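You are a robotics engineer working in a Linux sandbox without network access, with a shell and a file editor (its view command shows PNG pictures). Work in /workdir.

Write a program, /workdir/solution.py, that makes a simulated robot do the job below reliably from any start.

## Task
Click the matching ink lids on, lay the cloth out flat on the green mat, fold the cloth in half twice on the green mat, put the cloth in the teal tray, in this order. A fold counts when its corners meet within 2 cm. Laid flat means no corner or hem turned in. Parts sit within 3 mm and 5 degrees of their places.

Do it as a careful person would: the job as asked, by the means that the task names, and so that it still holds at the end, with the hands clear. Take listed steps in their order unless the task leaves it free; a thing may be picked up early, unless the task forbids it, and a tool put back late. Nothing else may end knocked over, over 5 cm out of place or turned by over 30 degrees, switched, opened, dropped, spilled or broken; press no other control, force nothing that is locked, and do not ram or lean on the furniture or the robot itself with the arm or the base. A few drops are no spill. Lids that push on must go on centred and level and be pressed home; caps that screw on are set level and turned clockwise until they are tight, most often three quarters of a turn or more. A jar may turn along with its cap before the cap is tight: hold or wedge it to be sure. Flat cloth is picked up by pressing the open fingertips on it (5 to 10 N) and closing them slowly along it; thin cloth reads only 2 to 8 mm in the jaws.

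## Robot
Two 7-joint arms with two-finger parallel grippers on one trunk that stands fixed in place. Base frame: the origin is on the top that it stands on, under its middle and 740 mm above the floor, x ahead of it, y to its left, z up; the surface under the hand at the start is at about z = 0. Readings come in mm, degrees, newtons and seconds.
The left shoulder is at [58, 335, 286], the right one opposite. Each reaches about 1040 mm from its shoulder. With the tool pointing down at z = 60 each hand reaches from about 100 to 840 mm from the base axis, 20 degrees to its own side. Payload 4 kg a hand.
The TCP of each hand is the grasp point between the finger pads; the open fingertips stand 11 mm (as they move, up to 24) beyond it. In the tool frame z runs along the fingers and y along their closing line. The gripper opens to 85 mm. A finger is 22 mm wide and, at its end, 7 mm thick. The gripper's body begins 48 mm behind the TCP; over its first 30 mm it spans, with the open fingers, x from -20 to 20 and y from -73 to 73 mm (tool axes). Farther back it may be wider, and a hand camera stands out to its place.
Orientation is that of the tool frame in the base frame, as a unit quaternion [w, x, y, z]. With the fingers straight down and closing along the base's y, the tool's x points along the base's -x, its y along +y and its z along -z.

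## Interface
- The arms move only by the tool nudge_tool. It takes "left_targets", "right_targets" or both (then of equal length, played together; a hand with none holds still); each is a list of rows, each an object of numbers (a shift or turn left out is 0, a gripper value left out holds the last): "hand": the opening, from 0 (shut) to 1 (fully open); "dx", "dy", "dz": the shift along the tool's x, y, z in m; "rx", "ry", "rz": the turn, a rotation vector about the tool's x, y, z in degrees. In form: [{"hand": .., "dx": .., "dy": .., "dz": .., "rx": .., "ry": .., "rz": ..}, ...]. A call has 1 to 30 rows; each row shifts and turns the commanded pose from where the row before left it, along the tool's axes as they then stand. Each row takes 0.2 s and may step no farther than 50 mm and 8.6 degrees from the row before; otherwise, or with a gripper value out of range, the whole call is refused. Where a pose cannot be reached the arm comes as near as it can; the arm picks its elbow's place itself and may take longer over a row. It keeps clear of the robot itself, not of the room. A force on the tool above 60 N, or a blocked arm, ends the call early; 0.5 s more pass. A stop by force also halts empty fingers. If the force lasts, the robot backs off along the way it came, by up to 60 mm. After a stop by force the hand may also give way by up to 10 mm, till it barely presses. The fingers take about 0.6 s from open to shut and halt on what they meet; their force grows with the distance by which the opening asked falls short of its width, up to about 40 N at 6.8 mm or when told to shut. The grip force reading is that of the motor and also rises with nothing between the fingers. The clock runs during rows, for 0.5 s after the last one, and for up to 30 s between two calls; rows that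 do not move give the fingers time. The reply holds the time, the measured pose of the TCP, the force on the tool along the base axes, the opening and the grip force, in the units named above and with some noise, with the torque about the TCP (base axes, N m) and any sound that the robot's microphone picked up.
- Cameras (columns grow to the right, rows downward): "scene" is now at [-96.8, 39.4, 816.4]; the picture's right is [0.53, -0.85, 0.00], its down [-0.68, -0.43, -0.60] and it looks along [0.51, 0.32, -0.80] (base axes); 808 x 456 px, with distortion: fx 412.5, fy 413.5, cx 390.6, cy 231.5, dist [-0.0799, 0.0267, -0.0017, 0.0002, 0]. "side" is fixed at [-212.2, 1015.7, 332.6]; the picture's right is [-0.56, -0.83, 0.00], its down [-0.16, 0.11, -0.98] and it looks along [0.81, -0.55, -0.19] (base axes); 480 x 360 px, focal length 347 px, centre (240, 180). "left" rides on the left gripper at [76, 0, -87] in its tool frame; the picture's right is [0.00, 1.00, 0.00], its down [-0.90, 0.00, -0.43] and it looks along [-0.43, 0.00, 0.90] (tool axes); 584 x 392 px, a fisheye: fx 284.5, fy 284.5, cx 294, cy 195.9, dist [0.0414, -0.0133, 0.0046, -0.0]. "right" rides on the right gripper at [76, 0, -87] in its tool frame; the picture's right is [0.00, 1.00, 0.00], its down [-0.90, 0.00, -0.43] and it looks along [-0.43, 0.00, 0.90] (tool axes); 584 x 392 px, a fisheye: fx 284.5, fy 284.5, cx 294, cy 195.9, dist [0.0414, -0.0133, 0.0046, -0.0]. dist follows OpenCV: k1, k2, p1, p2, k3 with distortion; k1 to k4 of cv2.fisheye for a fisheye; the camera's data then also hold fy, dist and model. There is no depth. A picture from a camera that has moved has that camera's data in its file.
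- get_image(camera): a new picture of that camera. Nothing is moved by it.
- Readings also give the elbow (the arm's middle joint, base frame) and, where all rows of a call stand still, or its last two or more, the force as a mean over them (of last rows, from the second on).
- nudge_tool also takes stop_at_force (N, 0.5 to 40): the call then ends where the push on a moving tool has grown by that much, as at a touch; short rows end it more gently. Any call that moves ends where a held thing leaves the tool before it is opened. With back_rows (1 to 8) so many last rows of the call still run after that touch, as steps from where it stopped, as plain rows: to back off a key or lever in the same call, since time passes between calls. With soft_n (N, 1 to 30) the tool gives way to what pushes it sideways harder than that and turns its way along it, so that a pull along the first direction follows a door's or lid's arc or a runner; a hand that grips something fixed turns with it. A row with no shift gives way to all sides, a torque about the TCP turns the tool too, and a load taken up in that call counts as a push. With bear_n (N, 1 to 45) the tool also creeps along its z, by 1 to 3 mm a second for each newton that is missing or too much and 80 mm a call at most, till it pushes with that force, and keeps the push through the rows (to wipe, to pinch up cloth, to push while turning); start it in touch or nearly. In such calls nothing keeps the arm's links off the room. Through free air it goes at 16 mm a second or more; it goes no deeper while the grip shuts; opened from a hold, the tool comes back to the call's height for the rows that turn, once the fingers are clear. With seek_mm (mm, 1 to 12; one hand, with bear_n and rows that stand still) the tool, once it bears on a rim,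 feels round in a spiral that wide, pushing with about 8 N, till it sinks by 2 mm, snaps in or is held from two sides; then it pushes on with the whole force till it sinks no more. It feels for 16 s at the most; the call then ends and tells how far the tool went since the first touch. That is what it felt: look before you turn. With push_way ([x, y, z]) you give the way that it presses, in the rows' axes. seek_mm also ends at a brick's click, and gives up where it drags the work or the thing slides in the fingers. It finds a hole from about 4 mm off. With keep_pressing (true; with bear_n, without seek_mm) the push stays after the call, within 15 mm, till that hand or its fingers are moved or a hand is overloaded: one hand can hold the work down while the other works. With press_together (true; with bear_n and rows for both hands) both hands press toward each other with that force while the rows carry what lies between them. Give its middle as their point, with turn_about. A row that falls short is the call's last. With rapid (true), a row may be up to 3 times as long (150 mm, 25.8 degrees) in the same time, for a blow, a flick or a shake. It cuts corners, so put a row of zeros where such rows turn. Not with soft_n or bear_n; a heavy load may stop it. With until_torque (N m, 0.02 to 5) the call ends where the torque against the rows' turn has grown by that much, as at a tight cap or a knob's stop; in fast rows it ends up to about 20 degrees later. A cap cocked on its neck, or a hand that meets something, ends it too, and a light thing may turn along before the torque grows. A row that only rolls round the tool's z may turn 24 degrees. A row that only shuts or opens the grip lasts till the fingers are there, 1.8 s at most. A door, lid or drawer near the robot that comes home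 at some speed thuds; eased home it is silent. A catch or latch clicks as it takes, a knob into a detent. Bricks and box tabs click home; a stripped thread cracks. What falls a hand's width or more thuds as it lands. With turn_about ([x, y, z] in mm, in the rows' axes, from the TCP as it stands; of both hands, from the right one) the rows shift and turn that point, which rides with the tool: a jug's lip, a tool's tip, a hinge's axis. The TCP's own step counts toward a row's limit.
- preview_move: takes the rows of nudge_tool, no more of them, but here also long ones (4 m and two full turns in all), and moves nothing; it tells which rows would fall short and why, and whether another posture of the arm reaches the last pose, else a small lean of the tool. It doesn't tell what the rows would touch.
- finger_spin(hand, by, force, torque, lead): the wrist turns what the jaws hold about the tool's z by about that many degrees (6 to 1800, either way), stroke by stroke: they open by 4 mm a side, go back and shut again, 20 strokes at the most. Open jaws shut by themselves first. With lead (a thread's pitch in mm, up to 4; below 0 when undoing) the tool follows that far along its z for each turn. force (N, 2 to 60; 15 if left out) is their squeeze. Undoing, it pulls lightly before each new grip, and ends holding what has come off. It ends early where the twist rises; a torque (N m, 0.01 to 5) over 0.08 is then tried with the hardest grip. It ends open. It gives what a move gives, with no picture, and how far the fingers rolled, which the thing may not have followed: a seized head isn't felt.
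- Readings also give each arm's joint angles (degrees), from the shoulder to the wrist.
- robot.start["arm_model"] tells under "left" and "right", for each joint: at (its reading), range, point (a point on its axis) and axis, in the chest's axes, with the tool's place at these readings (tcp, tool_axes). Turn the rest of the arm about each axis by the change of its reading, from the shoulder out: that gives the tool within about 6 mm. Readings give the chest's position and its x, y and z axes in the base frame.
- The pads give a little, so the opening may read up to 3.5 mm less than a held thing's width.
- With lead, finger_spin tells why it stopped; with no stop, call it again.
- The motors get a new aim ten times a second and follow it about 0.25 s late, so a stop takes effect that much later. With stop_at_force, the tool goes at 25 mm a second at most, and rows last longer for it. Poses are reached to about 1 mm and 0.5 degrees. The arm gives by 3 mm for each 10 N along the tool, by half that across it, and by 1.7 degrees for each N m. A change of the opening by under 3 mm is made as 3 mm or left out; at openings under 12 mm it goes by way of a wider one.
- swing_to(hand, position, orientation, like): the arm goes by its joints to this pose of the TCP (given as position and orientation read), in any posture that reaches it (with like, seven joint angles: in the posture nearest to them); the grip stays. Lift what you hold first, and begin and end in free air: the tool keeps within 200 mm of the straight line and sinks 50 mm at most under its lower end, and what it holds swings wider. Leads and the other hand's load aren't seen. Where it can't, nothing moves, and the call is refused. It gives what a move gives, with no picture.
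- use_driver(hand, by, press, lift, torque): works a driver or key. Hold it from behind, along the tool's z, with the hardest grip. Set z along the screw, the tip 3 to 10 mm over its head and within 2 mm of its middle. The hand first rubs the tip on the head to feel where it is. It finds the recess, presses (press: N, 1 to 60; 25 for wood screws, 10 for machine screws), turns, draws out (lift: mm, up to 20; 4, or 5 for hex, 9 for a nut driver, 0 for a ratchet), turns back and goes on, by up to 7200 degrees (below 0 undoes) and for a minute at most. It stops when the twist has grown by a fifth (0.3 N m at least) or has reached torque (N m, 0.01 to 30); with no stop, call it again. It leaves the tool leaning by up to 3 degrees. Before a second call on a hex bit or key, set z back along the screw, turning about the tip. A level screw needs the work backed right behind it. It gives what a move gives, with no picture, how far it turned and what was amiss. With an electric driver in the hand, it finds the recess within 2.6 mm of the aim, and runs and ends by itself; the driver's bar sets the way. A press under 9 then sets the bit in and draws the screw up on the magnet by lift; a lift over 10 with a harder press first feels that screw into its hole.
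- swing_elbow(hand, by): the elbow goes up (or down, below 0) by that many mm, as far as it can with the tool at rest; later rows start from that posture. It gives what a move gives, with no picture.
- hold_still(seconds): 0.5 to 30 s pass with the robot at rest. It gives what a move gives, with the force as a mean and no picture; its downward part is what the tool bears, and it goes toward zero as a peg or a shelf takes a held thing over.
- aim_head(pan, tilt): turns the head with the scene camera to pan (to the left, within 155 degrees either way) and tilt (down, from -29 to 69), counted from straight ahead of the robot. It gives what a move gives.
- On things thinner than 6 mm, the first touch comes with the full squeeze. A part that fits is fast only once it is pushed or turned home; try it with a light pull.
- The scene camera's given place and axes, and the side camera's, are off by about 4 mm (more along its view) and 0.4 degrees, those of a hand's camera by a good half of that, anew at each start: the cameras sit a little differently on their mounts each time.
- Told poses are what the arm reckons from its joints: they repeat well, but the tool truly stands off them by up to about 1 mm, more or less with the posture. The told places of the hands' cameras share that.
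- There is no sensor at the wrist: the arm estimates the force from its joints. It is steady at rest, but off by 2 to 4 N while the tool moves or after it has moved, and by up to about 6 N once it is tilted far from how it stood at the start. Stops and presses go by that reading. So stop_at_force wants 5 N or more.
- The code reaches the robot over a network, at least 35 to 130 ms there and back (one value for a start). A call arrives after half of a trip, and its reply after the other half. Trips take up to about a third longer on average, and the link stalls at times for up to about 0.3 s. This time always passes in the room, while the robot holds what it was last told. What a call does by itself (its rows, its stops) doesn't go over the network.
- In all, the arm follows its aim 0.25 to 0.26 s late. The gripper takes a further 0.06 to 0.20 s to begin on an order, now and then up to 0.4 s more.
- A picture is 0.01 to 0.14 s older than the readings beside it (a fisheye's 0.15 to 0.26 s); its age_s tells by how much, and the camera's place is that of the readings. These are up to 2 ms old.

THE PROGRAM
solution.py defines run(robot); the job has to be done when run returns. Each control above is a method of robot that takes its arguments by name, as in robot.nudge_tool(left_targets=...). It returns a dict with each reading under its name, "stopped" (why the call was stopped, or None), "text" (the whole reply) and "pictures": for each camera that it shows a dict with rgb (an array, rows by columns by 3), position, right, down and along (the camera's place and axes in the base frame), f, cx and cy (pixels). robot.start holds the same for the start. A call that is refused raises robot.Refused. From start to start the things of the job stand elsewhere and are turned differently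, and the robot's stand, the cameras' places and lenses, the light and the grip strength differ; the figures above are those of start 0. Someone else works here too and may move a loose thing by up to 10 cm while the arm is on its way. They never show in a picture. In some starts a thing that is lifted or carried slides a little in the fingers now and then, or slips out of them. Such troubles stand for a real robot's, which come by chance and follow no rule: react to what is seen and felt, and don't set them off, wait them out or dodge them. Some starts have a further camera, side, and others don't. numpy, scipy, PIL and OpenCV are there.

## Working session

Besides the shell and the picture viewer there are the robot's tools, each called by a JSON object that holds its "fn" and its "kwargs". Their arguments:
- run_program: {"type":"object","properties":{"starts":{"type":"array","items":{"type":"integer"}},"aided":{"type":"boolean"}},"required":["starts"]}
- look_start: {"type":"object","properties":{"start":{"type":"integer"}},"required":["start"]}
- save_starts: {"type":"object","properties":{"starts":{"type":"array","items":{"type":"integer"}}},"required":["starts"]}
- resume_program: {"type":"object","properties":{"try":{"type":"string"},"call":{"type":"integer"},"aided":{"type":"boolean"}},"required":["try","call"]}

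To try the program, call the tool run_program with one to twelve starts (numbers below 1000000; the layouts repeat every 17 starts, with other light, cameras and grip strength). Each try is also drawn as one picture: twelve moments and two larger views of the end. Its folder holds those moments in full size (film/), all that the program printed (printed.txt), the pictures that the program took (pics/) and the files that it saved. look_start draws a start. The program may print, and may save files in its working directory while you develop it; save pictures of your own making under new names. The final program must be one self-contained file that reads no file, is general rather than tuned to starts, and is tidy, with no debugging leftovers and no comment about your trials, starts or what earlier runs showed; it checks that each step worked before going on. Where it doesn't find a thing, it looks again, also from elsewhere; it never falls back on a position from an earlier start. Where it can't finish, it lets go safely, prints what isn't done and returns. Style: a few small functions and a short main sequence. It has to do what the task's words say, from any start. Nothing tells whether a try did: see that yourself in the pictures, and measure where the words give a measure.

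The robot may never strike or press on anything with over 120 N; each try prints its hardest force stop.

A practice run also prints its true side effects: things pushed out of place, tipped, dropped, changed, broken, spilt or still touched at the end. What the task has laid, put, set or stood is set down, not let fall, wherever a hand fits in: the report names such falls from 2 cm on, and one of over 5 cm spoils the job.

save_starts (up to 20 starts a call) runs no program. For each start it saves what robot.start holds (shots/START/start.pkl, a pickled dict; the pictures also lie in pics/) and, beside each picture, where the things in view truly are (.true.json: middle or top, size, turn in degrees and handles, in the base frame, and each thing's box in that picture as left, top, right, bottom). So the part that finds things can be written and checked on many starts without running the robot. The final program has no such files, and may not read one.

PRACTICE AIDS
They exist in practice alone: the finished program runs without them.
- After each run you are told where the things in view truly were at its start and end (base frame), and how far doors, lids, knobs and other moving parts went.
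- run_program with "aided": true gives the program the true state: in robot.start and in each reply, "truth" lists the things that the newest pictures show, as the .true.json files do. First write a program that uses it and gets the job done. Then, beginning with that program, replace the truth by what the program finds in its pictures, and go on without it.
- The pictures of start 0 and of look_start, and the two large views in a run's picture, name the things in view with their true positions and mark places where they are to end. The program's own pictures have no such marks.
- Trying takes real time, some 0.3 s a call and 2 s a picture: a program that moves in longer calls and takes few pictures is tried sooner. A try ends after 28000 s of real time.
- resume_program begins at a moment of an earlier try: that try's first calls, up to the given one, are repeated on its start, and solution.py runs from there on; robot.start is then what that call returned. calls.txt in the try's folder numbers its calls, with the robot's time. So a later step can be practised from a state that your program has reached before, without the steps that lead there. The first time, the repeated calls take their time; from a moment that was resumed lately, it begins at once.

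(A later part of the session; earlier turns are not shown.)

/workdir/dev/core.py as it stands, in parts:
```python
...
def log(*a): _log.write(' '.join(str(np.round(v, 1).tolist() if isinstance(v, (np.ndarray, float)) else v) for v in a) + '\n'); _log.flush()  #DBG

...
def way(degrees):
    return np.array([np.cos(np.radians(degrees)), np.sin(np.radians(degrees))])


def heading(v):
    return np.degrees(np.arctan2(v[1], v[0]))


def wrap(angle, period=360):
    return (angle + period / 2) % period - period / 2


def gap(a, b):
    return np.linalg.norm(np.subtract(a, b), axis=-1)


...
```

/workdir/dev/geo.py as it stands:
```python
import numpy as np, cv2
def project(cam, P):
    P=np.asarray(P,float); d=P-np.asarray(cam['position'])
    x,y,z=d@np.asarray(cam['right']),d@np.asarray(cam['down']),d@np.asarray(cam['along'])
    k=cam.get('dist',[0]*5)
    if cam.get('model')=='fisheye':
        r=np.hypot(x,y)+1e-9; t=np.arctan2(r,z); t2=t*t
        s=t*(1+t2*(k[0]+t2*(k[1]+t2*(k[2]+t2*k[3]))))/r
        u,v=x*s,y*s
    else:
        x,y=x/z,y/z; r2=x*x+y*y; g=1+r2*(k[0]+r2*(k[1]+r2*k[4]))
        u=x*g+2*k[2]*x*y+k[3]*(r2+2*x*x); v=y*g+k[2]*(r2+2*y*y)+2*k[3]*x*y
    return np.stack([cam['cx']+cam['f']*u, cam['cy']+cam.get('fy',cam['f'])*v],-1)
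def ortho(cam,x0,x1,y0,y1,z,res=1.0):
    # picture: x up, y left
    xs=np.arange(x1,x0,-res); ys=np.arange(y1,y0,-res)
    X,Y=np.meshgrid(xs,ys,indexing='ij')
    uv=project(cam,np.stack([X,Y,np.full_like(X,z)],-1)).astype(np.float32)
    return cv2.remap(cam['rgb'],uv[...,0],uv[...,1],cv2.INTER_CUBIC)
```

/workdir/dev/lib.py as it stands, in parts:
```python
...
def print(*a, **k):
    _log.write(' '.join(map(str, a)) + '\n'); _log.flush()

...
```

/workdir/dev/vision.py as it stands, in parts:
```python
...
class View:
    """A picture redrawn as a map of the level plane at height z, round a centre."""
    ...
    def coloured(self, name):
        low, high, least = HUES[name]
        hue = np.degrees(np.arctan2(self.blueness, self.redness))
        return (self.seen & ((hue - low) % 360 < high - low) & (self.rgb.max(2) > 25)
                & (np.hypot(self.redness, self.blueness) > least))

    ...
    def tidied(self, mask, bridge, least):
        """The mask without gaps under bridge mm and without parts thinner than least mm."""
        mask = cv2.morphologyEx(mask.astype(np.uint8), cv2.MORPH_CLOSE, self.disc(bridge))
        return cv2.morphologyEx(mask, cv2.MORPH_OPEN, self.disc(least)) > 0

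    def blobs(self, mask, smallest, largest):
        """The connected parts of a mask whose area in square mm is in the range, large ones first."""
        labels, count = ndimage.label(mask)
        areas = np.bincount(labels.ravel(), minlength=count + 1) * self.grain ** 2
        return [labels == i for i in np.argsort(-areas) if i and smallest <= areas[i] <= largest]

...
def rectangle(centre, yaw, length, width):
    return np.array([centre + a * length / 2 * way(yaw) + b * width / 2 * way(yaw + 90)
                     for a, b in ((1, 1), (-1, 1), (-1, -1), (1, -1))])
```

```bash
cd /workdir; cat dev/lib.py; cat dev/e2.py; cat dev/top.py dev/crop.py dev/sheet.py; cat dev/e5.py; ls runs | tail -50; ls runs/012_start3 runs/012_start3/* | head -120
```

```text
import time, pickle
import numpy as np, cv2
from scipy.spatial.transform import Rotation as Rot

_log = open('log.txt', 'w')
def print(*a, **k):
    _log.write(' '.join(map(str, a)) + '\n'); _log.flush()

L, R = 'left', 'right'
SHOULDER = {L: np.array([58., 335., 286.]), R: np.array([58., -335., 286.])}
unit = lambda v: np.asarray(v, float) / np.linalg.norm(v)
heading = lambda v: np.degrees(np.arctan2(v[1], v[0]))
way = lambda a: np.array([np.cos(np.radians(a)), np.sin(np.radians(a))])

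def down(yaw, tilt=0.0, roll=0.0):
    return Rot.from_euler('ZYX', [yaw, -tilt, 180 + roll], degrees=True)

def wrap(a, period=360):
    return (a + period / 2) % period - period / 2

def radial(h, p):
    return heading(np.asarray(p[:2]) - SHOULDER[h][:2])

def tip(h, xy, z, yaw=None, w=None, least=0.0, tilt=None):
    """Pose that has the shut fingertips over xy with their lowest edge at z."""
    yaw = radial(h, xy) if yaw is None else yaw
    for t in np.arange(least, 91, 1.0) if tilt is None else [tilt]:
        ax = down(yaw, t).apply([0, 0, 1])
        p = np.array([*xy, z + 11 * abs(np.sin(np.radians(t)))]) - 24 * ax
        if np.linalg.norm(p - 310 * ax - SHOULDER[h]) < 718:
            break
    return (*p, yaw, t, w)

def steps(a, b, k, w=None):
    out = []
    for i in range(k):
        u, v = a + (b - a) * i / k, a + (b - a) * (i + 1) / k
        Ri = down(*u[3:]).inv()
        d = Ri.apply((v - u)[:3]) / 1000
        rv = (Ri * down(*v[3:])).as_rotvec(degrees=True)
        row = dict(zip(('dx', 'dy', 'dz', 'rx', 'ry', 'rz'), map(float, [*d, *rv])))
        if w is not None:
            row['hand'] = float(w) / 85
        out.append(row)
    return out

class Bot:
    def __init__(self, robot):
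        self.r = robot
        self.last = robot.start
        self.n = 0
        self.cmd = {h: self.pose(h) for h in SHOULDER}
        self.truth = {t['name']: t for t in robot.start.get('truth', [])}
        self.rng = np.random.default_rng(int(abs(robot.start['left_position'][0] * 1000 + robot.start['right_position'][2] * 10)))
    def pose(self, h):
        p = np.array(self.last[h + '_position'], float)
        q = self.last[h + '_orientation']
        yaw, pitch, roll = Rot.from_quat([q[1], q[2], q[3], q[0]]).as_euler('ZYX', degrees=True)
        a = radial(h, p)
        return np.array([*p, a + wrap(yaw - a), -pitch, wrap(roll - 180)])
    def tips(self, h):
        p = self.pose(h)
        return p[:3] + 24 * down(*p[3:]).apply([0, 0, 1])
    def width(self, h):
        return self.last[h + '_grip_width']
    def nudge(self, **kw):
        t = time.time()
        self.last = r = self.r.nudge_tool(**kw)
        self.n += 1
        s = ''
        for h in (L, R):
            if h + '_targets' in kw:
                s += f" {h[0]} n={len(kw[h+'_targets'])} p={np.round(self.pose(h),1).tolist()} F={r[h+'_force']} w={r[h+'_grip_width']} gf={r[h+'_finger_force']}"
        extra = [l[:150] for l in r['text'].split('\n') if not l.startswith(('left', 'right', 'time_s', 'chest', 'head'))]
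        print(f"[{self.n}] t={r['time_s']} real={time.time()-t:.0f}{s}", extra or '')
        return r
    def move(self, ways, speed=48.0, turn=8.0, **kw):
        """ways: list of {hand: (x, y, z, yaw, tilt, width)}"""
        rows = {h: [] for h in ways[0]}
        for step in ways:
            k, nxt = 1, {}
            for h, w in step.items():
                v = np.array([*w[:5], 0.0]); r = radial(h, v); v[3] = r + wrap(v[3] - r)
                d = v - self.cmd[h]; nxt[h] = v
                k = max(k, int(np.ceil(max(np.linalg.norm(d[:3]) / speed, np.linalg.norm(d[3:]) / turn))))
            for h, w in step.items():
                rows[h] += steps(self.cmd[h], nxt[h], k, w[5] if len(w) > 5 else None)
                self.cmd[h] = nxt[h]
        for i in range(0, len(rows[h]), 30):
            self.nudge(**{h + '_targets': rows[h][i:i + 30] for h in rows}, **kw)
            if self.last['stopped']:
                break
        for h in rows:
            d = self.pose(h) - self.cmd[h]
            if self.last['stopped'] or (np.linalg.norm(self.last[h + '_force']) < 5 and np.abs(d).max() > 2.5):
                print('   resync', h, np.round(d, 1))
                self.cmd[h] = self.pose(h)
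        return self.last
    def go(self, h, ways, **kw):
        return self.move([{h: w} for w in ways], **kw)
    def both(self, ways, **kw):
        return self.move([{L: a, R: b} for a, b in ways], **kw)
    def look(self, cam):
        r = self.r.get_image(camera=cam)
        self.n += 1
        self.truth.update({t['name']: t for t in r.get('truth', [])})
        c = self.truth.get('cloth', {})
        print(f"[{self.n}] picture {cam}", c.get('own_corners'), c.get('lies_open'), c.get('top_z'))
        pickle.dump((r['pictures'][cam], self.truth, {k: v for k, v in r.items() if k not in ('pictures', 'truth')}), open(f'look{self.n:03d}_{cam}.pkl', 'wb'))
        return r['pictures'][cam]
    def corners(self):
        return np.array(self.truth['cloth']['own_corners'])[:, :2]

def overview(b, c, z=250, yaw=None):
    yaw = radial(L, c) if yaw is None else yaw
    x, y = np.array(c) - 95 * way(yaw)
    b.go(L, [(x, y, z, yaw, 20, 85)])
    return b.look(L)

def pinch(b, spots, w=55, z0=0.0, above=60, press=2.5, step=5):
    """spots: {hand: (xy, yaw)}"""
    t = {h: tip(h, xy, z0, yaw)[4] for h, (xy, yaw) in spots.items()}
    at = lambda z, w: {h: tip(h, xy, z, yaw, w, tilt=t[h]) for h, (xy, yaw) in spots.items()}
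    b.move([at(z0 + above, w)])
    b.move([at(z0 + 12, w), at(z0 - press - sink(w), w)], speed=25)
    ws = np.r_[np.arange(w - step, 13, -step), 0, 0]
    b.move([at(z0 - press - sink(v), v) for v in ws])
    for h in spots:
        if b.last[h + '_finger_force'] < 12 and b.width(h) > 3:
            print('   LATCHED', h)
            b.nudge(**{h + '_targets': [{'hand': 0.0}]})
    return [b.width(h) for h in spots]

def sink(w):
    return 13 * (w / 85) ** 2.4
def run(robot):
    b = Bot(robot)
    k = b.corners()
    M = np.array(b.truth['green mat']['top'][:2])
    A = lambda a, bb: M + a * way(45) + bb * way(135)
    y0 = float(b.rng.choice([-15, -5, 7])); w = int(b.rng.choice([50, 60])); press = float(b.rng.choice([0.5, 2]))
    zend = float(b.rng.choice([10, 30]))
    print('PARAM y0', y0, 'w', w, 'press', press, 'zend', zend)
    b.both([(tip(L, (560, 400), 150, 0), tip(R, (400, 100), 150, 45))])
    pinch(b, {L: (k[3] + 20 * way(175) + 25 * way(265), -5), R: (k[2] + 20 * way(50) + 25 * way(-40), 50)}, 55, 0, press=1)
    def pair(bb, z, w=None, a=-130, D=235):
        return (tip(L, A(a + D, bb), z, 45, w), tip(R, A(a, bb), z, 48, w))
    b.both([(tip(L, b.tips(L)[:2], 100, 10), tip(R, b.tips(R)[:2], 100, 45)), pair(-130, 330, a=-250), pair(-180, 320)], speed=40)
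    b.both([pair(-170, 240), pair(50, 40), pair(120, 10)], speed=30)
    b.both([pair(120, 10, 55)])
    b.both([pair(120, 80, 55), (tip(L, A(0, 0), 200, 30), tip(R, (450, 100), 200, 50))])
    overview(b, M)
    k = b.corners()
    far, near = (k[0], k[1])
    e = unit(far - near); n = np.array([-e[1], e[0]]); inset = 17
    pl, pr = far - inset * e + (y0 + w / 2) * n, near + inset * e + (y0 + w / 2) * n
    b.both([(tip(L, pl, 100, heading(e)), tip(R, pr, 100, heading(e)))])
    print('GRIP', pinch(b, {L: (pl, heading(e)), R: (pr, heading(e))}, w, 2, press=press))
    D = np.linalg.norm(pl - pr) + 2
    b.both([(tip(L, pl, 60, heading(e)), tip(R, pr, 60, heading(e))), pair(60, 320, D=D), pair(180, 310, D=D)], speed=40)
    b.look('side')
    b.both([pair(170, 240, D=D), pair(-50, 50, D=D), pair(-120, zend, D=D)], speed=30)
    b.both([pair(-120, 4, D=D), pair(-120, 4, 30, D=D), pair(-120, 3, 60, D=D)])
    b.both([pair(-120, 80, 55), (tip(L, A(0, 0), 200, 30), tip(R, (450, 100), 200, 50))])
    overview(b, M)
    k = b.corners()
    a, c = (k[2] + k[3]) / 2, (k[0] + k[1]) / 2
    n = unit(c - a); yaw = heading(n) + 90
    off = y0 + w / 2
    print('GRIP', pinch(b, {L: (a + off * n, yaw)}, w, 2, press=press))
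    span = np.linalg.norm(c - a) - 2 * off
    H = float(b.rng.choice([60, 110])); print('PARAM H', H)
    b.go(L, [tip(L, a + (off + span * (1 - np.cos(t)) / 2) * n, 6 + H * np.sin(t), yaw) for t in np.linspace(0, np.pi, 16)[1:]])
    b.go(L, [tip(L, c - off * n, 6, yaw, 50)])
    b.go(L, [tip(L, c - off * n, 80, yaw, 50)])
    overview(b, M)
import sys, glob, pickle, os, numpy as np, cv2
sys.path.insert(0,'/workdir/dev')
from geo import *
def top(f, half=220, res=0.8, c=None):
    cam,truth,_=pickle.load(open(f,'rb'))
    if c is None:
        if 'cloth' in truth: c=np.array(truth['cloth']['centre'][:2])
        else:
            p,a=np.array(cam['position']),np.array(cam['along']); c=(p-a*p[2]/a[2])[:2]
    n=int(2*half/res); g=(np.arange(n)-n/2)*res
    A,B=np.meshgrid(-g,-g,indexing='ij')
    P=np.stack([c[0]+(A-B)*.7071,c[1]+(A+B)*.7071,np.full_like(A,3)],-1)
    uv=project(cam,P).astype(np.float32)
    im=cv2.remap(cam['rgb'],uv[...,0],uv[...,1],cv2.INTER_CUBIC)[:,:,::-1].copy()
    if 'cloth' in truth:
        for i,q in enumerate(truth['cloth']['own_corners']):
            o=np.array(cam['position']); q=np.array(q); q=o+(q-o)*(3-o[2])/(q[2]-o[2]+1e-6)
            d=q[:2]-c; a=(d[0]+d[1])*.7071; b=(d[1]-d[0])*.7071
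            pt=(int(np.clip(n/2-b/res,-999,2999)),int(np.clip(n/2-a/res,-999,2999)))
            cv2.circle(im,pt,3,(0,0,255),-1); cv2.putText(im,str(i),(pt[0]+5,pt[1]),0,0.5,(0,0,255),1)
        lab=f"{os.path.basename(f)[4:-4]} open {truth['cloth']['lies_open']} top {truth['cloth']['top_z']}"
    else: lab=os.path.basename(f)[4:-4]
    lab=f.split('/')[-2]+' '+lab
    cv2.putText(im,lab,(4,16),0,0.5,(0,0,0),3); cv2.putText(im,lab,(4,16),0,0.5,(0,255,255),1)
    return im
if __name__=='__main__':
    files=[f for p in sys.argv[1].split(',') for f in sorted(glob.glob(p))]
    cols=int(sys.argv[2]) if len(sys.argv)>2 else 3
    res=float(sys.argv[3]) if len(sys.argv)>3 else 0.9
    ims=[top(f,res=res) for f in files]
    cols=min(cols,len(ims))
    while len(ims)%cols: ims.append(ims[0]*0)
    cv2.imwrite('/tmp/a.png',np.vstack([np.hstack(ims[i:i+cols]) for i in range(0,len(ims),cols)]))
# zoomed crops round the cloth: python3 dev/crop.py 'glob,glob' cols size [skip]
import sys,glob,pickle,os,numpy as np,cv2
sys.path.insert(0,'/workdir/dev')
from geo import project
ims=[]; S=int(sys.argv[3]); skip=int(sys.argv[4]) if len(sys.argv)>4 else 0
for f in [f for p in sys.argv[1].split(',') for f in sorted(glob.glob(p))[skip:]]:
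    cam,truth,_=pickle.load(open(f,'rb')); c=truth['cloth']
    uv=project(cam,np.array(c['own_corners']+[c['centre']],float)); m=uv[-1]
    r=max(np.abs(uv-m).max()*1.25,70); s=S/(2*r)
    im=cv2.warpAffine(cam['rgb'][:,:,::-1],np.array([[s,0,S/2-s*m[0]],[0,s,S/2-s*m[1]]]),(S,S),flags=cv2.INTER_CUBIC)
    for i,q in enumerate(uv[:4]):
        pt=tuple(((q-m)*s+S/2).astype(int).tolist()); cv2.circle(im,pt,2,(0,0,255),-1); cv2.putText(im,str(i),(pt[0]+4,pt[1]),0,0.45,(0,0,255),1)
    lab=f.split('/')[-2][:3]+f.split('/')[-2][9:]+' '+os.path.basename(f)[4:-4]
    cv2.putText(im,lab,(4,16),0,0.5,(0,0,0),3); cv2.putText(im,lab,(4,16),0,0.5,(0,255,255),1); ims.append(im)
cols=min(int(sys.argv[2]),len(ims))
while len(ims)%cols: ims.append(ims[0]*0)
cv2.imwrite('/tmp/a.png',np.vstack([np.hstack(ims[i:i+cols]) for i in range(0,len(ims),cols)]))
import sys, glob, cv2, numpy as np, os
def sheet(files, out, cols=3, w=584):
    ims=[]
    for f in files:
        im=cv2.imread(f); h=int(im.shape[0]*w/im.shape[1]); im=cv2.resize(im,(w,h),interpolation=cv2.INTER_AREA if w<im.shape[1] else cv2.INTER_CUBIC)
        lab=os.path.basename(f)[:-4]
        cv2.putText(im,lab,(4,16),0,0.55,(0,0,0),3); cv2.putText(im,lab,(4,16),0,0.55,(0,255,255),1)
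        ims.append(im)
    H=max(i.shape[0] for i in ims)
    ims=[cv2.copyMakeBorder(i,0,H-i.shape[0],0,0,0) for i in ims]
    while len(ims)%cols: ims.append(ims[0]*0)
    cv2.imwrite(out,np.vstack([np.hstack(ims[i:i+cols]) for i in range(0,len(ims),cols)]))
if __name__=='__main__':
    pat=sys.argv[1]
    files=[f for p in pat.split(',') for f in sorted(glob.glob(p)) if '/000_' not in f]
    cols=int(sys.argv[2]) if len(sys.argv)>2 else 3
    w=int(sys.argv[3]) if len(sys.argv)>3 else 584
    if len(sys.argv)>4: files=files[int(sys.argv[4]):int(sys.argv[5])]
    sheet(files,'/tmp/a.png',cols,w); print(len(files))

def run(robot):
    b = Arms(robot)
    b.move({L: pose((450, 420), 260, 20), R: pose((330, -200), 220, 20)})
    try:
        put_lids_on(b)
    except Trouble as t:
        print('FAILED', t)
    # pictures of the cloth, mat and tray
    b.go(L, (pose((480, 200), 250, -10, 15), 85)); b.look(L)
    b.go(L, pose((650, 500), 260, 30, 25)); b.look(L); b.look('scene')
    b.go(L, pose((760, 660), 260, 40, 35)); b.look(L)
    b.go(R, pose((440, 100), 250, 45, 15)); b.look(R)
009_start2
009_start3
009_start6
009_start9
010_start1
010_start14
010_start2
010_start3
010_start6
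010_start9
011_start14
011_start15
011_start16
011_start2
011_start3
012_start0
012_start1
012_start11
012_start13
012_start14
012_start16
012_start2
012_start4
012_start5
012_start7
012_start8
012_start9
013_start20
014_start122
015_start122
016_start122
017_start122
018_start122
019_start122
020_start122
021_start122
022_start122
023_start122
024_start122
025_start122
026_start122
027_start122
028_start122
029_start122
030_start122
031_start122
032_start122
033_start122
034_start122
035_start122ls: cannot access 'runs/012_start3': No such file or directory
ls: cannot access 'runs/012_start3/*': No such file or directory
```

View /workdir/start0/pics/000_scene.png

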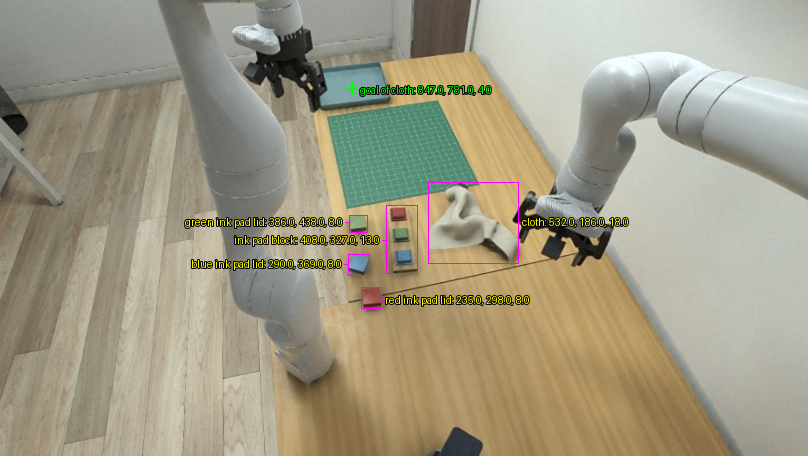

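```bash
cd /workdir; ls runs/012_start0; cat > /tmp/sel.py <<'E'
import glob,sys
k=int(sys.argv[1])
print(','.join(sorted(glob.glob(d+'/look*'))[k] for d in sorted(glob.glob(sys.argv[2]))))
E
python3 dev/top.py "$(python3 /tmp/sel.py -5 'runs/012_*')" 4 1.1
```

```text
calls.txt
film
film.png
log.txt
look003_left.pkl
look006_left.pkl
look008_left.pkl
look014_left.pkl
look022_left.pkl
look025_left.pkl
look027_left.pkl
look033_left.pkl
look041_left.pkl
look044_left.pkl
look050_left.pkl
look057_left.pkl
look067_left.pkl
look070_left.pkl
look072_left.pkl
look078_left.pkl
look086_left.pkl
look088_left.pkl
look090_left.pkl
look091_scene.pkl
look093_left.pkl
look095_right.pkl
pics
printed.txt
solution.py
```

View /tmp/a.png

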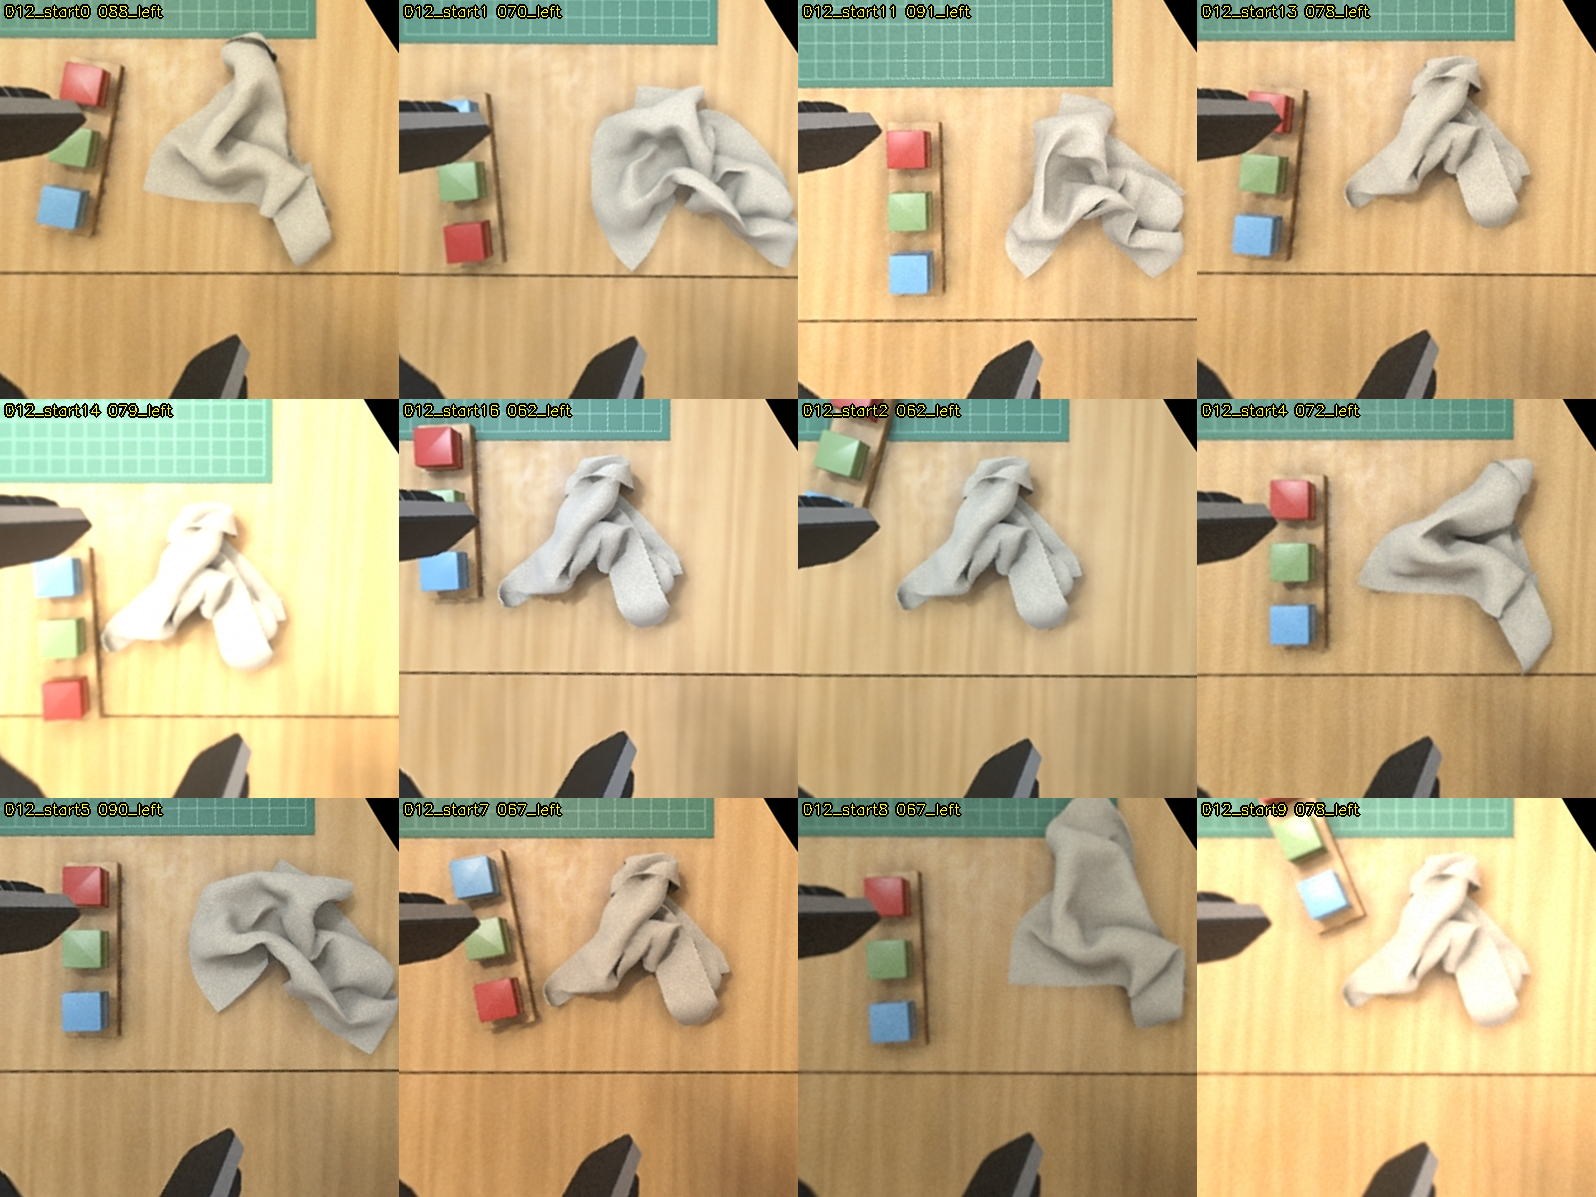

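```bash
cd /workdir; cat > /tmp/v.py <<'E'
import sys,glob,pickle,json,numpy as np,cv2
sys.path.insert(0,'/workdir/dev')
from geo import project
ims=[]
for s in (0,4,8,1,5,11,2,14):
    f=sorted(glob.glob(f'runs/012_start{s}/look*'))[-5]
    cam,_,_=pickle.load(open(f,'rb'))
    tr=json.load(open(glob.glob(f'shots/{s}/pics/*scene*.true.json')[0]))
    tr=tr if isinstance(tr,list) else tr.get('things',tr)
    c=[t for t in tr if t['name']=='cloth'][0]
    uv=project(cam,np.array(c['own_corners']+[c['centre']],float)); m=uv[-1]; S=400; r=135; s_=S/(2*r)
    im=cv2.warpAffine(cam['rgb'][:,:,::-1],np.array([[s_,0,S/2-s_*m[0]],[0,s_,S/2-s_*m[1]]]),(S,S),flags=cv2.INTER_CUBIC)
    for i,q in enumerate(uv[:4]):
        pt=tuple(((q-m)*s_+S/2).astype(int).tolist()); cv2.circle(im,pt,3,(0,0,255),-1); cv2.putText(im,f"{i} z{c['own_corners'][i][2]:.0f}",(pt[0]+4,pt[1]),0,0.5,(0,0,255),1)
    cv2.putText(im,f"{s} {c['lies_open']}",(4,16),0,0.5,(0,0,0),1); ims.append(im)
cv2.imwrite('/tmp/b.png',np.vstack([np.hstack(ims[:4]),np.hstack(ims[4:])]))
E
python3 /tmp/v.py; cat > /tmp/v2.py <<'E'
import glob,pickle,numpy as np,cv2
rows=[]
for s in (0,14,9):
    fs=sorted(glob.glob(f'runs/012_start{s}/look*'))
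    rows.append(np.hstack([cv2.resize(pickle.load(open(fs[k],'rb'))[0]['rgb'][:,:,::-1],(520,350)) for k in (-4,-2,-1)]))
cv2.imwrite('/tmp/a.png',np.vstack(rows))
E
python3 /tmp/v2.py
```

```text
(no output)
```

View /tmp/b.png

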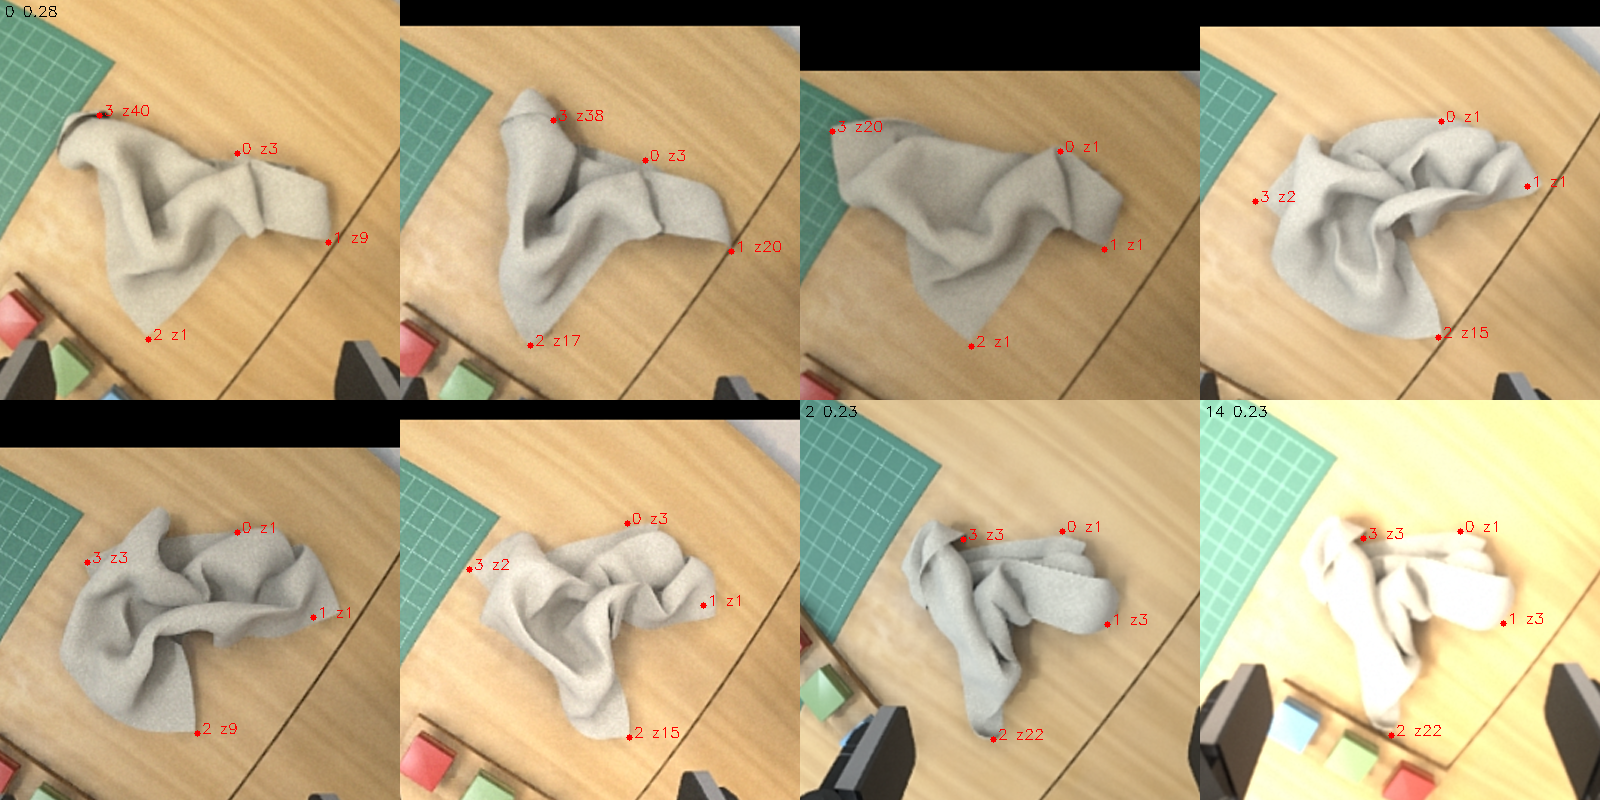

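View /tmp/a.png

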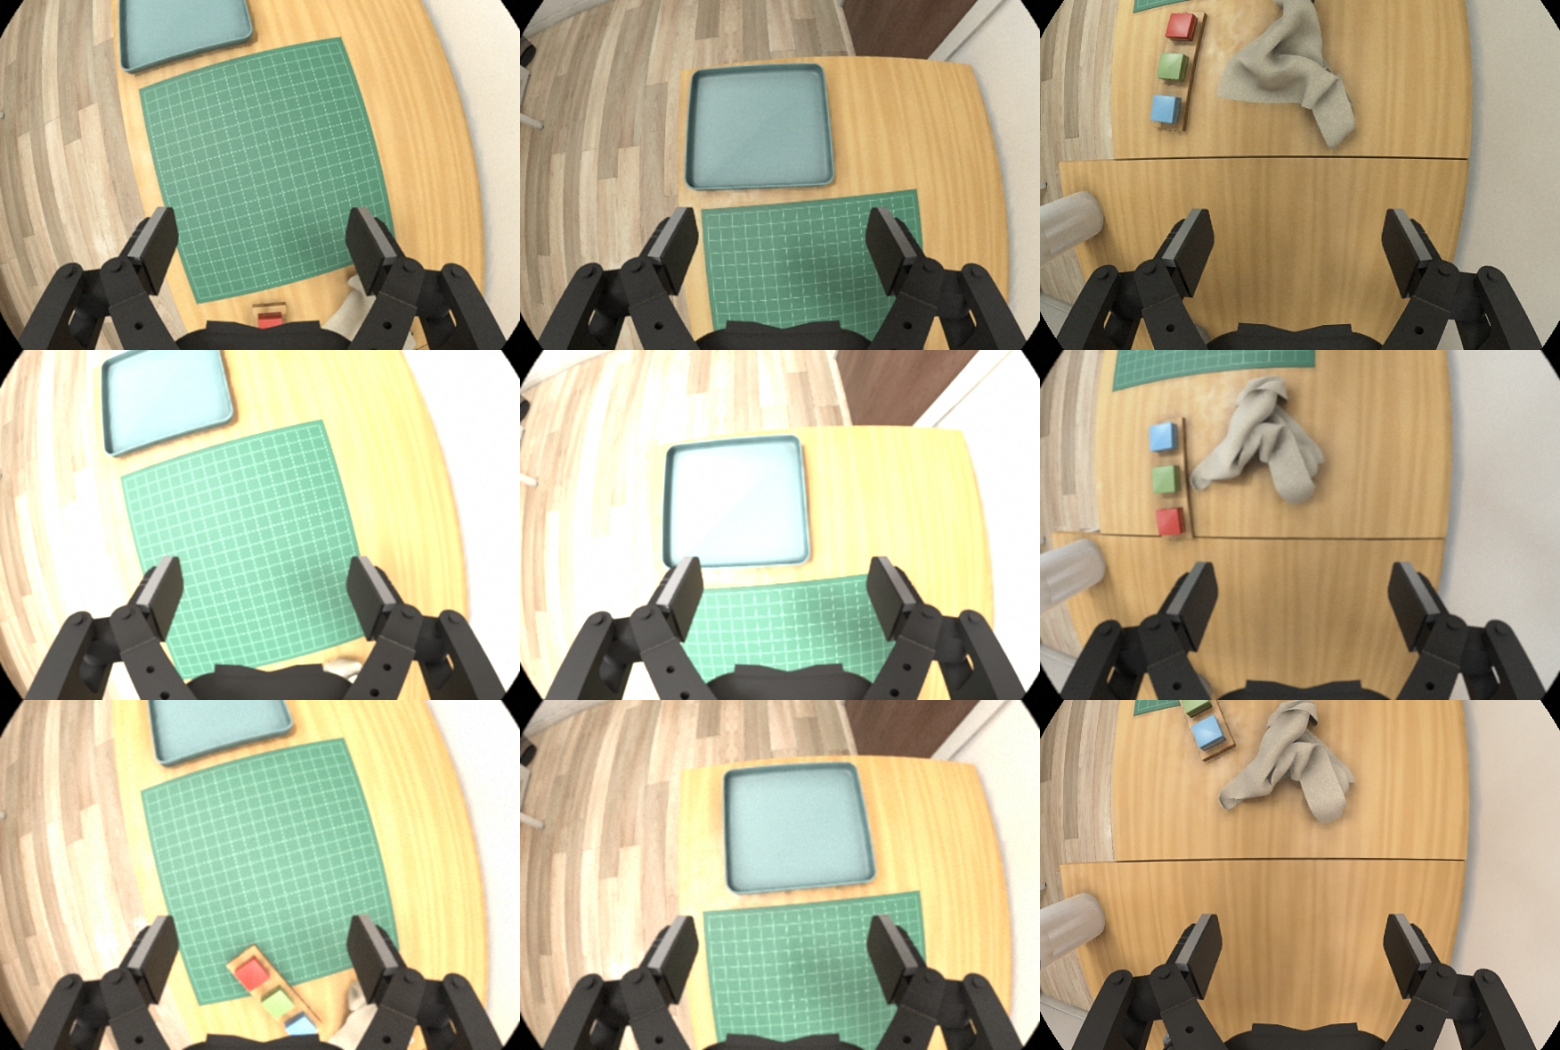

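```bash
cd /workdir; cat dev/geo.py; cat dev/tlid.py | head -20; python3 - <<'E'
import json,glob,pickle
for s in (0,10):
    tr=json.load(open(glob.glob(f'shots/{s}/pics/*scene*.true.json')[0]))
    tr=tr if isinstance(tr,list) else tr.get('things',tr)
    for t in tr: print(t)
E
cat runs/012_start0/printed.txt | head -40
```

```text
import numpy as np, cv2
def project(cam, P):
    P=np.asarray(P,float); d=P-np.asarray(cam['position'])
    x,y,z=d@np.asarray(cam['right']),d@np.asarray(cam['down']),d@np.asarray(cam['along'])
    k=cam.get('dist',[0]*5)
    if cam.get('model')=='fisheye':
        r=np.hypot(x,y)+1e-9; t=np.arctan2(r,z); t2=t*t
        s=t*(1+t2*(k[0]+t2*(k[1]+t2*(k[2]+t2*k[3]))))/r
        u,v=x*s,y*s
    else:
        x,y=x/z,y/z; r2=x*x+y*y; g=1+r2*(k[0]+r2*(k[1]+r2*k[4]))
        u=x*g+2*k[2]*x*y+k[3]*(r2+2*x*x); v=y*g+k[2]*(r2+2*y*y)+2*k[3]*x*y
    return np.stack([cam['cx']+cam['f']*u, cam['cy']+cam.get('fy',cam['f'])*v],-1)
def ortho(cam,x0,x1,y0,y1,z,res=1.0):
    # picture: x up, y left
    xs=np.arange(x1,x0,-res); ys=np.arange(y1,y0,-res)
    X,Y=np.meshgrid(xs,ys,indexing='ij')
    uv=project(cam,np.stack([X,Y,np.full_like(X,z)],-1)).astype(np.float32)
    return cv2.remap(cam['rgb'],uv[...,0],uv[...,1],cv2.INTER_CUBIC)
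import os,glob,json,sys
os.chdir('/tmp')
exec(''.join(open('/workdir/dev/'+f).read() for f in ('core.py','vision.py','lids.py')))
os.chdir('/workdir')
def tp(T):
    blk=np.array(T['ink pad block']['centre'][:2]); by=T['ink pad block']['yaw']
    return {c:blk+s*way(by) for c,s in zip(COLOURS,(-65,0,65))}, {c:np.array(T[c+' ink pad lid']['centre'][:2]) for c in COLOURS}, by
def chk(name,pic,T):
    t=time.time(); r=ink_things(pic,(380,340)); P,Ld,_=tp(T)
    if r is None: print(name,'NONE'); return
    v=View(pic,(380,340),330,17,1.5)
    print(name,[round(gap(r[0][c],P[c])) for c in COLOURS],[round(gap(r[1][c],Ld[c])) if c in r[1] else None for c in COLOURS],[[round(float(s[1]),2) for s in colour_spots(v,c)] for c in COLOURS],round(time.time()-t,2))
for s in range(17):
    S=pickle.load(open(f'shots/{s}/start.pkl','rb'))
    T={t['name']:t for t in json.load(open(glob.glob(f'shots/{s}/pics/*scene*.true.json')[0]))['things']}
    chk(s,S['pictures']['scene'],T)
for f in sorted(glob.glob('runs/009_*/look002_left.pkl')):
    cam,T,_=pickle.load(open(f,'rb')); chk(f,cam,T)
for f in sorted(glob.glob('runs/009_*/look*_left.pkl'))+sorted(glob.glob('runs/011_*/look*_left.pkl')):
    cam,T,_=pickle.load(open(f,'rb')); P,Ld,by=tp(T); o=[]
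{'name': 'ink pad block', 'centre': [408.0, 327.0, 13.0], 'size': [190.0, 56.0, 25.0], 'yaw': -143.0, 'tilt': 0, 'foot_top_z': [0.0, 25.0], 'box': [386, 205, 417, 273]}
{'name': 'red ink pad lid', 'centre': [235.0, 298.0, 8.0], 'size': [39.0, 39.0, 16.0], 'yaw': -52.0, 'tilt': 0, 'foot_top_z': [0.0, 16.0], 'box': [361, 287, 381, 308]}
{'name': 'green ink pad lid', 'centre': [386.0, 438.0, 8.0], 'size': [39.0, 39.0, 16.0], 'yaw': -139.0, 'tilt': 0, 'foot_top_z': [0.0, 16.0], 'box': [349, 215, 367, 232]}
{'name': 'blue ink pad lid', 'centre': [290.0, 369.0, 8.0], 'size': [39.0, 39.0, 16.0], 'yaw': 104.0, 'tilt': 0, 'foot_top_z': [0.0, 16.0], 'box': [348, 254, 369, 275]}
{'name': 'cloth', 'centre': [532.0, 186.0, 18.0], 'corners': [[415.0, 255.0, 1.0], [477.0, 78.0, 9.0], [547.0, 102.0, 13.0], [626.0, 283.0, 13.0]], 'top_z': 55.0, 'own_corners': [[568.0, 146.0, 3.0], [477.0, 78.0, 9.0], [415.0, 255.0, 1.0], [614.0, 254.0, 40.0]], 'lies_open': 0.28, 'box': [428, 182, 518, 263]}
{'name': 'green mat', 'top': [677.0, 500.0, 2.0], 'size': [380.0, 360.0], 'yaw': -135.0}
{'name': 'cloth tray', 'top': [847.0, 781.0, 4.0], 'size': [204.0, 224.0], 'yaw': -138.0}
{'name': 'ink pad block', 'centre': [513.0, 379.0, 14.0], 'size': [190.0, 56.0, 25.0], 'yaw': -152.0, 'tilt': 1, 'foot_top_z': [0.0, 29.0], 'box': [399, 194, 422, 243]}
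{'name': 'red ink pad lid', 'centre': [368.0, 305.0, 8.0], 'size': [39.0, 39.0, 16.0], 'yaw': -86.0, 'tilt': 0, 'foot_top_z': [0.0, 16.0], 'box': [397, 251, 415, 269]}
{'name': 'green ink pad lid', 'centre': [391.0, 399.0, 8.0], 'size': [39.0, 39.0, 16.0], 'yaw': -25.0, 'tilt': 0, 'foot_top_z': [0.0, 16.0], 'box': [375, 231, 392, 248]}
{'name': 'blue ink pad lid', 'centre': [271.0, 349.0, 8.0], 'size': [39.0, 39.0, 16.0], 'yaw': 145.0, 'tilt': 0, 'foot_top_z': [0.0, 16.0], 'box': [365, 268, 383, 286]}
{'name': 'cloth', 'centre': [538.0, 204.0, 19.0], 'corners': [[416.0, 234.0, 22.0], [528.0, 103.0, 5.0], [617.0, 250.0, 29.0], [582.0, 289.0, 1.0]], 'top_z': 52.0, 'own_corners': [[587.0, 141.0, 1.0], [499.0, 115.0, 3.0], [416.0, 234.0, 22.0], [596.0, 227.0, 3.0]], 'lies_open': 0.23, 'box': [430, 208, 494, 261]}
{'name': 'green mat', 'top': [677.0, 500.0, 2.0], 'size': [380.0, 360.0], 'yaw': -135.0}
{'name': 'cloth tray', 'top': [885.0, 737.0, 4.0], 'size': [204.0, 224.0], 'yaw': -135.0}
```

```bash
cd /workdir; cat > dev/table.py <<'E'


# ---------------------------------------------------------------- mat, tray and cloth in pictures

class Frame:
    """A level rectangle. Its own axes: a along yaw, b to the left of that."""

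    def __init__(self, middle, yaw, size):
        self.middle, self.yaw, self.size = np.asarray(middle, float), yaw, np.asarray(size, float)
        self.axes = np.array([way(yaw), way(yaw + 90)])

    @classmethod
    def round(cls, points, yaw):
        """The smallest rectangle round the points, its first axis within 45 degrees of yaw."""
        yaw += wrap(cv2.minAreaRect(np.float32(points))[2] - yaw, 90)
        own = points @ np.array([way(yaw), way(yaw + 90)]).T
        low, high = own.min(0), own.max(0)
        return cls((low + high) / 2 @ np.array([way(yaw), way(yaw + 90)]), yaw, high - low)

    def at(self, a, b):
        return self.middle + np.array([a, b]) @ self.axes

    def own(self, xy):
        return (xy - self.middle) @ self.axes.T

    def outside(self, xy):
        """How far points lie outside the rectangle; below 0 within it."""
        return (np.abs(self.own(xy)) - self.size / 2).max(-1)


def green_things(picture):
    """The mat and the tray, each None unless the picture shows it whole."""
    found = []
    for z, low, high in ((2, 300, 460), (26, 170, 270)):
        view = View(picture, (750, 600), 420, z, 2.0)
        green = view.seen & (view.redness < -0.1) & (view.blueness > 1.3 * view.redness)
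        parts = view.blobs(view.tidied(ndimage.binary_fill_holes(view.tidied(green, 7, 1)), 1, 21), 2e4, 2e5)
        frames = [Frame.round(view.xy[part], heading(view.xy[part].mean(0))) for part in parts]
        log('   green', [(f.middle.round().tolist(), round(f.yaw, 1), f.size.round().tolist()) for f in frames])  #DBG
        found.append(next((f for f in frames if low < f.size.min() and f.size.max() < high), None))
    return found


def cloth_mask(view, mat):
    """What is neither wood nor mat nor ink, on the table."""
    a, b = np.moveaxis(mat.own(view.xy), 2, 0)
    table = view.seen & (b < mat.size[1] / 2 + 20) & (b > -400) & (a < 440)
    chroma = np.dstack([view.redness, view.blueness])
    wood = np.median(chroma[table & view.coloured('wood')], 0)
    green = table & (view.redness < -0.15)
    green = np.median(chroma[green], 0) if green.sum() > 500 else wood - (0.6, -0.2)
    pale = table & (view.blueness > 0.66 * wood[1]) & (view.redness > 0.4 * green[0]) & (view.redness < wood[0] + 0.1)
    core = view.blobs(view.tidied(pale & (view.blueness < 0.15), 1, 25), 3000, 2e5)
    if not core:
        return None
    off = gap(chroma, np.median(chroma[core[0]], 0))
    mask = table & (off < np.minimum(gap(chroma, wood), gap(chroma, green))) & (off < 0.3)
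    labels, _ = ndimage.label(ndimage.binary_fill_holes(view.tidied(view.tidied(mask, 1, 5), 5, 9)))
    return labels == np.bincount(labels[core[0] & (labels > 0)], minlength=2).argmax()
E
cat > dev/ttable.py <<'E'
import os,glob,json,sys
os.chdir('/tmp')
exec(''.join(open('/workdir/dev/'+f).read() for f in ('core.py','vision.py','table.py')))
os.chdir('/workdir')
def show(view,mask):
    im=np.clip(view.rgb[:,:,::-1],0,255).astype(np.uint8).copy()
    if mask is not None: cv2.drawContours(im,cv2.findContours(mask.astype(np.uint8),0,1)[0],-1,(0,0,255),1)
    return cv2.resize(im[::-1],(390,390),interpolation=cv2.INTER_AREA)
ims=[]
for s in range(17):
    S=pickle.load(open(f'shots/{s}/start.pkl','rb'))
    T={t['name']:t for t in json.load(open(glob.glob(f'shots/{s}/pics/*scene*.true.json')[0]))['things']}
    pics=[('start',S['pictures']['scene'])]
    fs=sorted(glob.glob(f'runs/012_start{s}/look*'))
    if fs: pics+=[(n,pickle.load(open(fs[k],'rb'))[0]) for n,k in (('left',-4),('scene',-3),('tray',-2))]
    out=[]
    for n,p in pics:
        r=green_things(p)
        out.append(n+' '+' '.join('-' if f is None else f"{(f.middle-T[k]['top'][:2]).round().astype(int).tolist()}{wrap(f.yaw-T[k]['yaw'],90):+.1f}{f.size.round().astype(int).tolist()}" if k in T else '?' for f,k in zip(r,('green mat','cloth tray'))))
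    print(s,' | '.join(out))
    if fs:
        mat=Frame(T['green mat']['top'][:2],45,(380,360))
        v=View(pickle.load(open(fs[-5],'rb'))[0],(540,200),220,8,1.5)
        ims.append(show(v,cloth_mask(v,mat)))
cv2.imwrite('/tmp/a.png',np.vstack([np.hstack(ims[i:i+4]) for i in range(0,12,4)]))
E
python3 dev/ttable.py
```

```text
0 start [5, 3]+0.0[378, 358] [-4, 0]+0.6[230, 230] | left [3, 4]+0.0[373, 354] - | scene [4, 4]+0.0[378, 361] [-4, 0]+0.5[230, 229] | tray - [-2, 1]+0.3[206, 225]
1 start [0, 1]-0.2[375, 356] [-10, -6]+0.0[229, 225] | left [3, -2]-0.3[372, 352] - | scene [0, 2]+0.0[373, 355] [-4, -1]+0.0[245, 225] | tray - [1, -3]-0.7[206, 223]
2 start [-4, 4]+0.0[378, 359] - | left [3, 0]+0.0[375, 355] [-10, -16]-0.0[191, 226] | scene [-6, 4]+0.0[378, 362] [-15, -3]+0.8[231, 226] | tray - [0, -3]+0.0[208, 227]
3 start [7, -6]-0.4[377, 357] [1, -11]+0.0[225, 225]
4 start [-8, 0]+0.0[369, 351] - | left [1, 2]+0.0[375, 356] - | scene [-9, 0]+0.0[368, 351] [-7, -16]+0.1[229, 189] | tray - [-2, 2]-0.1[208, 226]
5 start [18, 8]+0.0[386, 361] [15, 8]+0.0[236, 228] | left [1, 5]+0.0[376, 358] - | scene [17, 9]+0.5[385, 363] [19, 14]+1.0[251, 229] | tray - [0, 4]+0.0[208, 226]
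6 start [-11, -6]+0.0[372, 351] [-23, -14]+0.4[220, 222]
7 start [2, 1]+0.4[376, 357] [-3, -2]+0.0[219, 222] | left [0, 2]+0.0[372, 352] - | scene [2, 1]+0.0[376, 356] [0, 2]+0.0[228, 223] | tray - [-2, 2]+0.0[204, 222]
8 start [-3, 15]+0.5[375, 351] - | left [6, 7]+0.0[376, 356] - | scene [-5, 14]+0.6[371, 352] [-11, 14]+1.0[223, 219] | tray - [1, 2]+0.4[210, 227]
9 start [4, 1]+0.0[378, 356] [-2, -3]+0.0[228, 225] | left [1, 1]+0.0[375, 355] - | scene [4, 2]+0.0[376, 358] [-2, -3]+0.0[228, 225] | tray - [-2, -1]+0.0[205, 222]
10 start [-17, -7]+0.0[372, 352] [-28, -16]+0.0[221, 221]
11 start [10, 8]+0.0[382, 358] [4, 4]+1.0[226, 225] | left [2, 2]+0.0[372, 354] [-10, -9]-0.0[195, 224] | scene [10, 9]+0.0[380, 359] [4, 4]+1.0[226, 225] | tray - [-1, 2]+1.0[204, 222]
12 start [-6, 0]+0.0[375, 351] [3, -24]+0.5[215, 171]
13 start [0, 4]+0.4[380, 358] [-8, 2]+0.0[223, 223] | left [4, 2]+0.0[373, 355] - | scene [-1, 6]+0.3[378, 360] [-4, 6]+0.0[238, 223] | tray - [2, -1]+0.0[205, 223]
14 start [1, 6]+0.4[374, 354] [-34, 7]+2.0[190, 174] | left [4, 3]+0.0[372, 352] [0, -4]+0.2[207, 223] | scene [2, 5]+0.0[375, 352] - | tray - -
15 start [8, 10]+0.0[382, 361] [1, 6]-1.0[233, 227]
16 start [-12, -9]+0.0[417, 355] - | left [2, 2]+0.0[376, 355] [-19, -20]+0.0[173, 225] | scene [0, 2]+0.0[376, 355] [0, -4]+0.0[240, 216] | tray - [-2, 0]+0.0[206, 225]
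```

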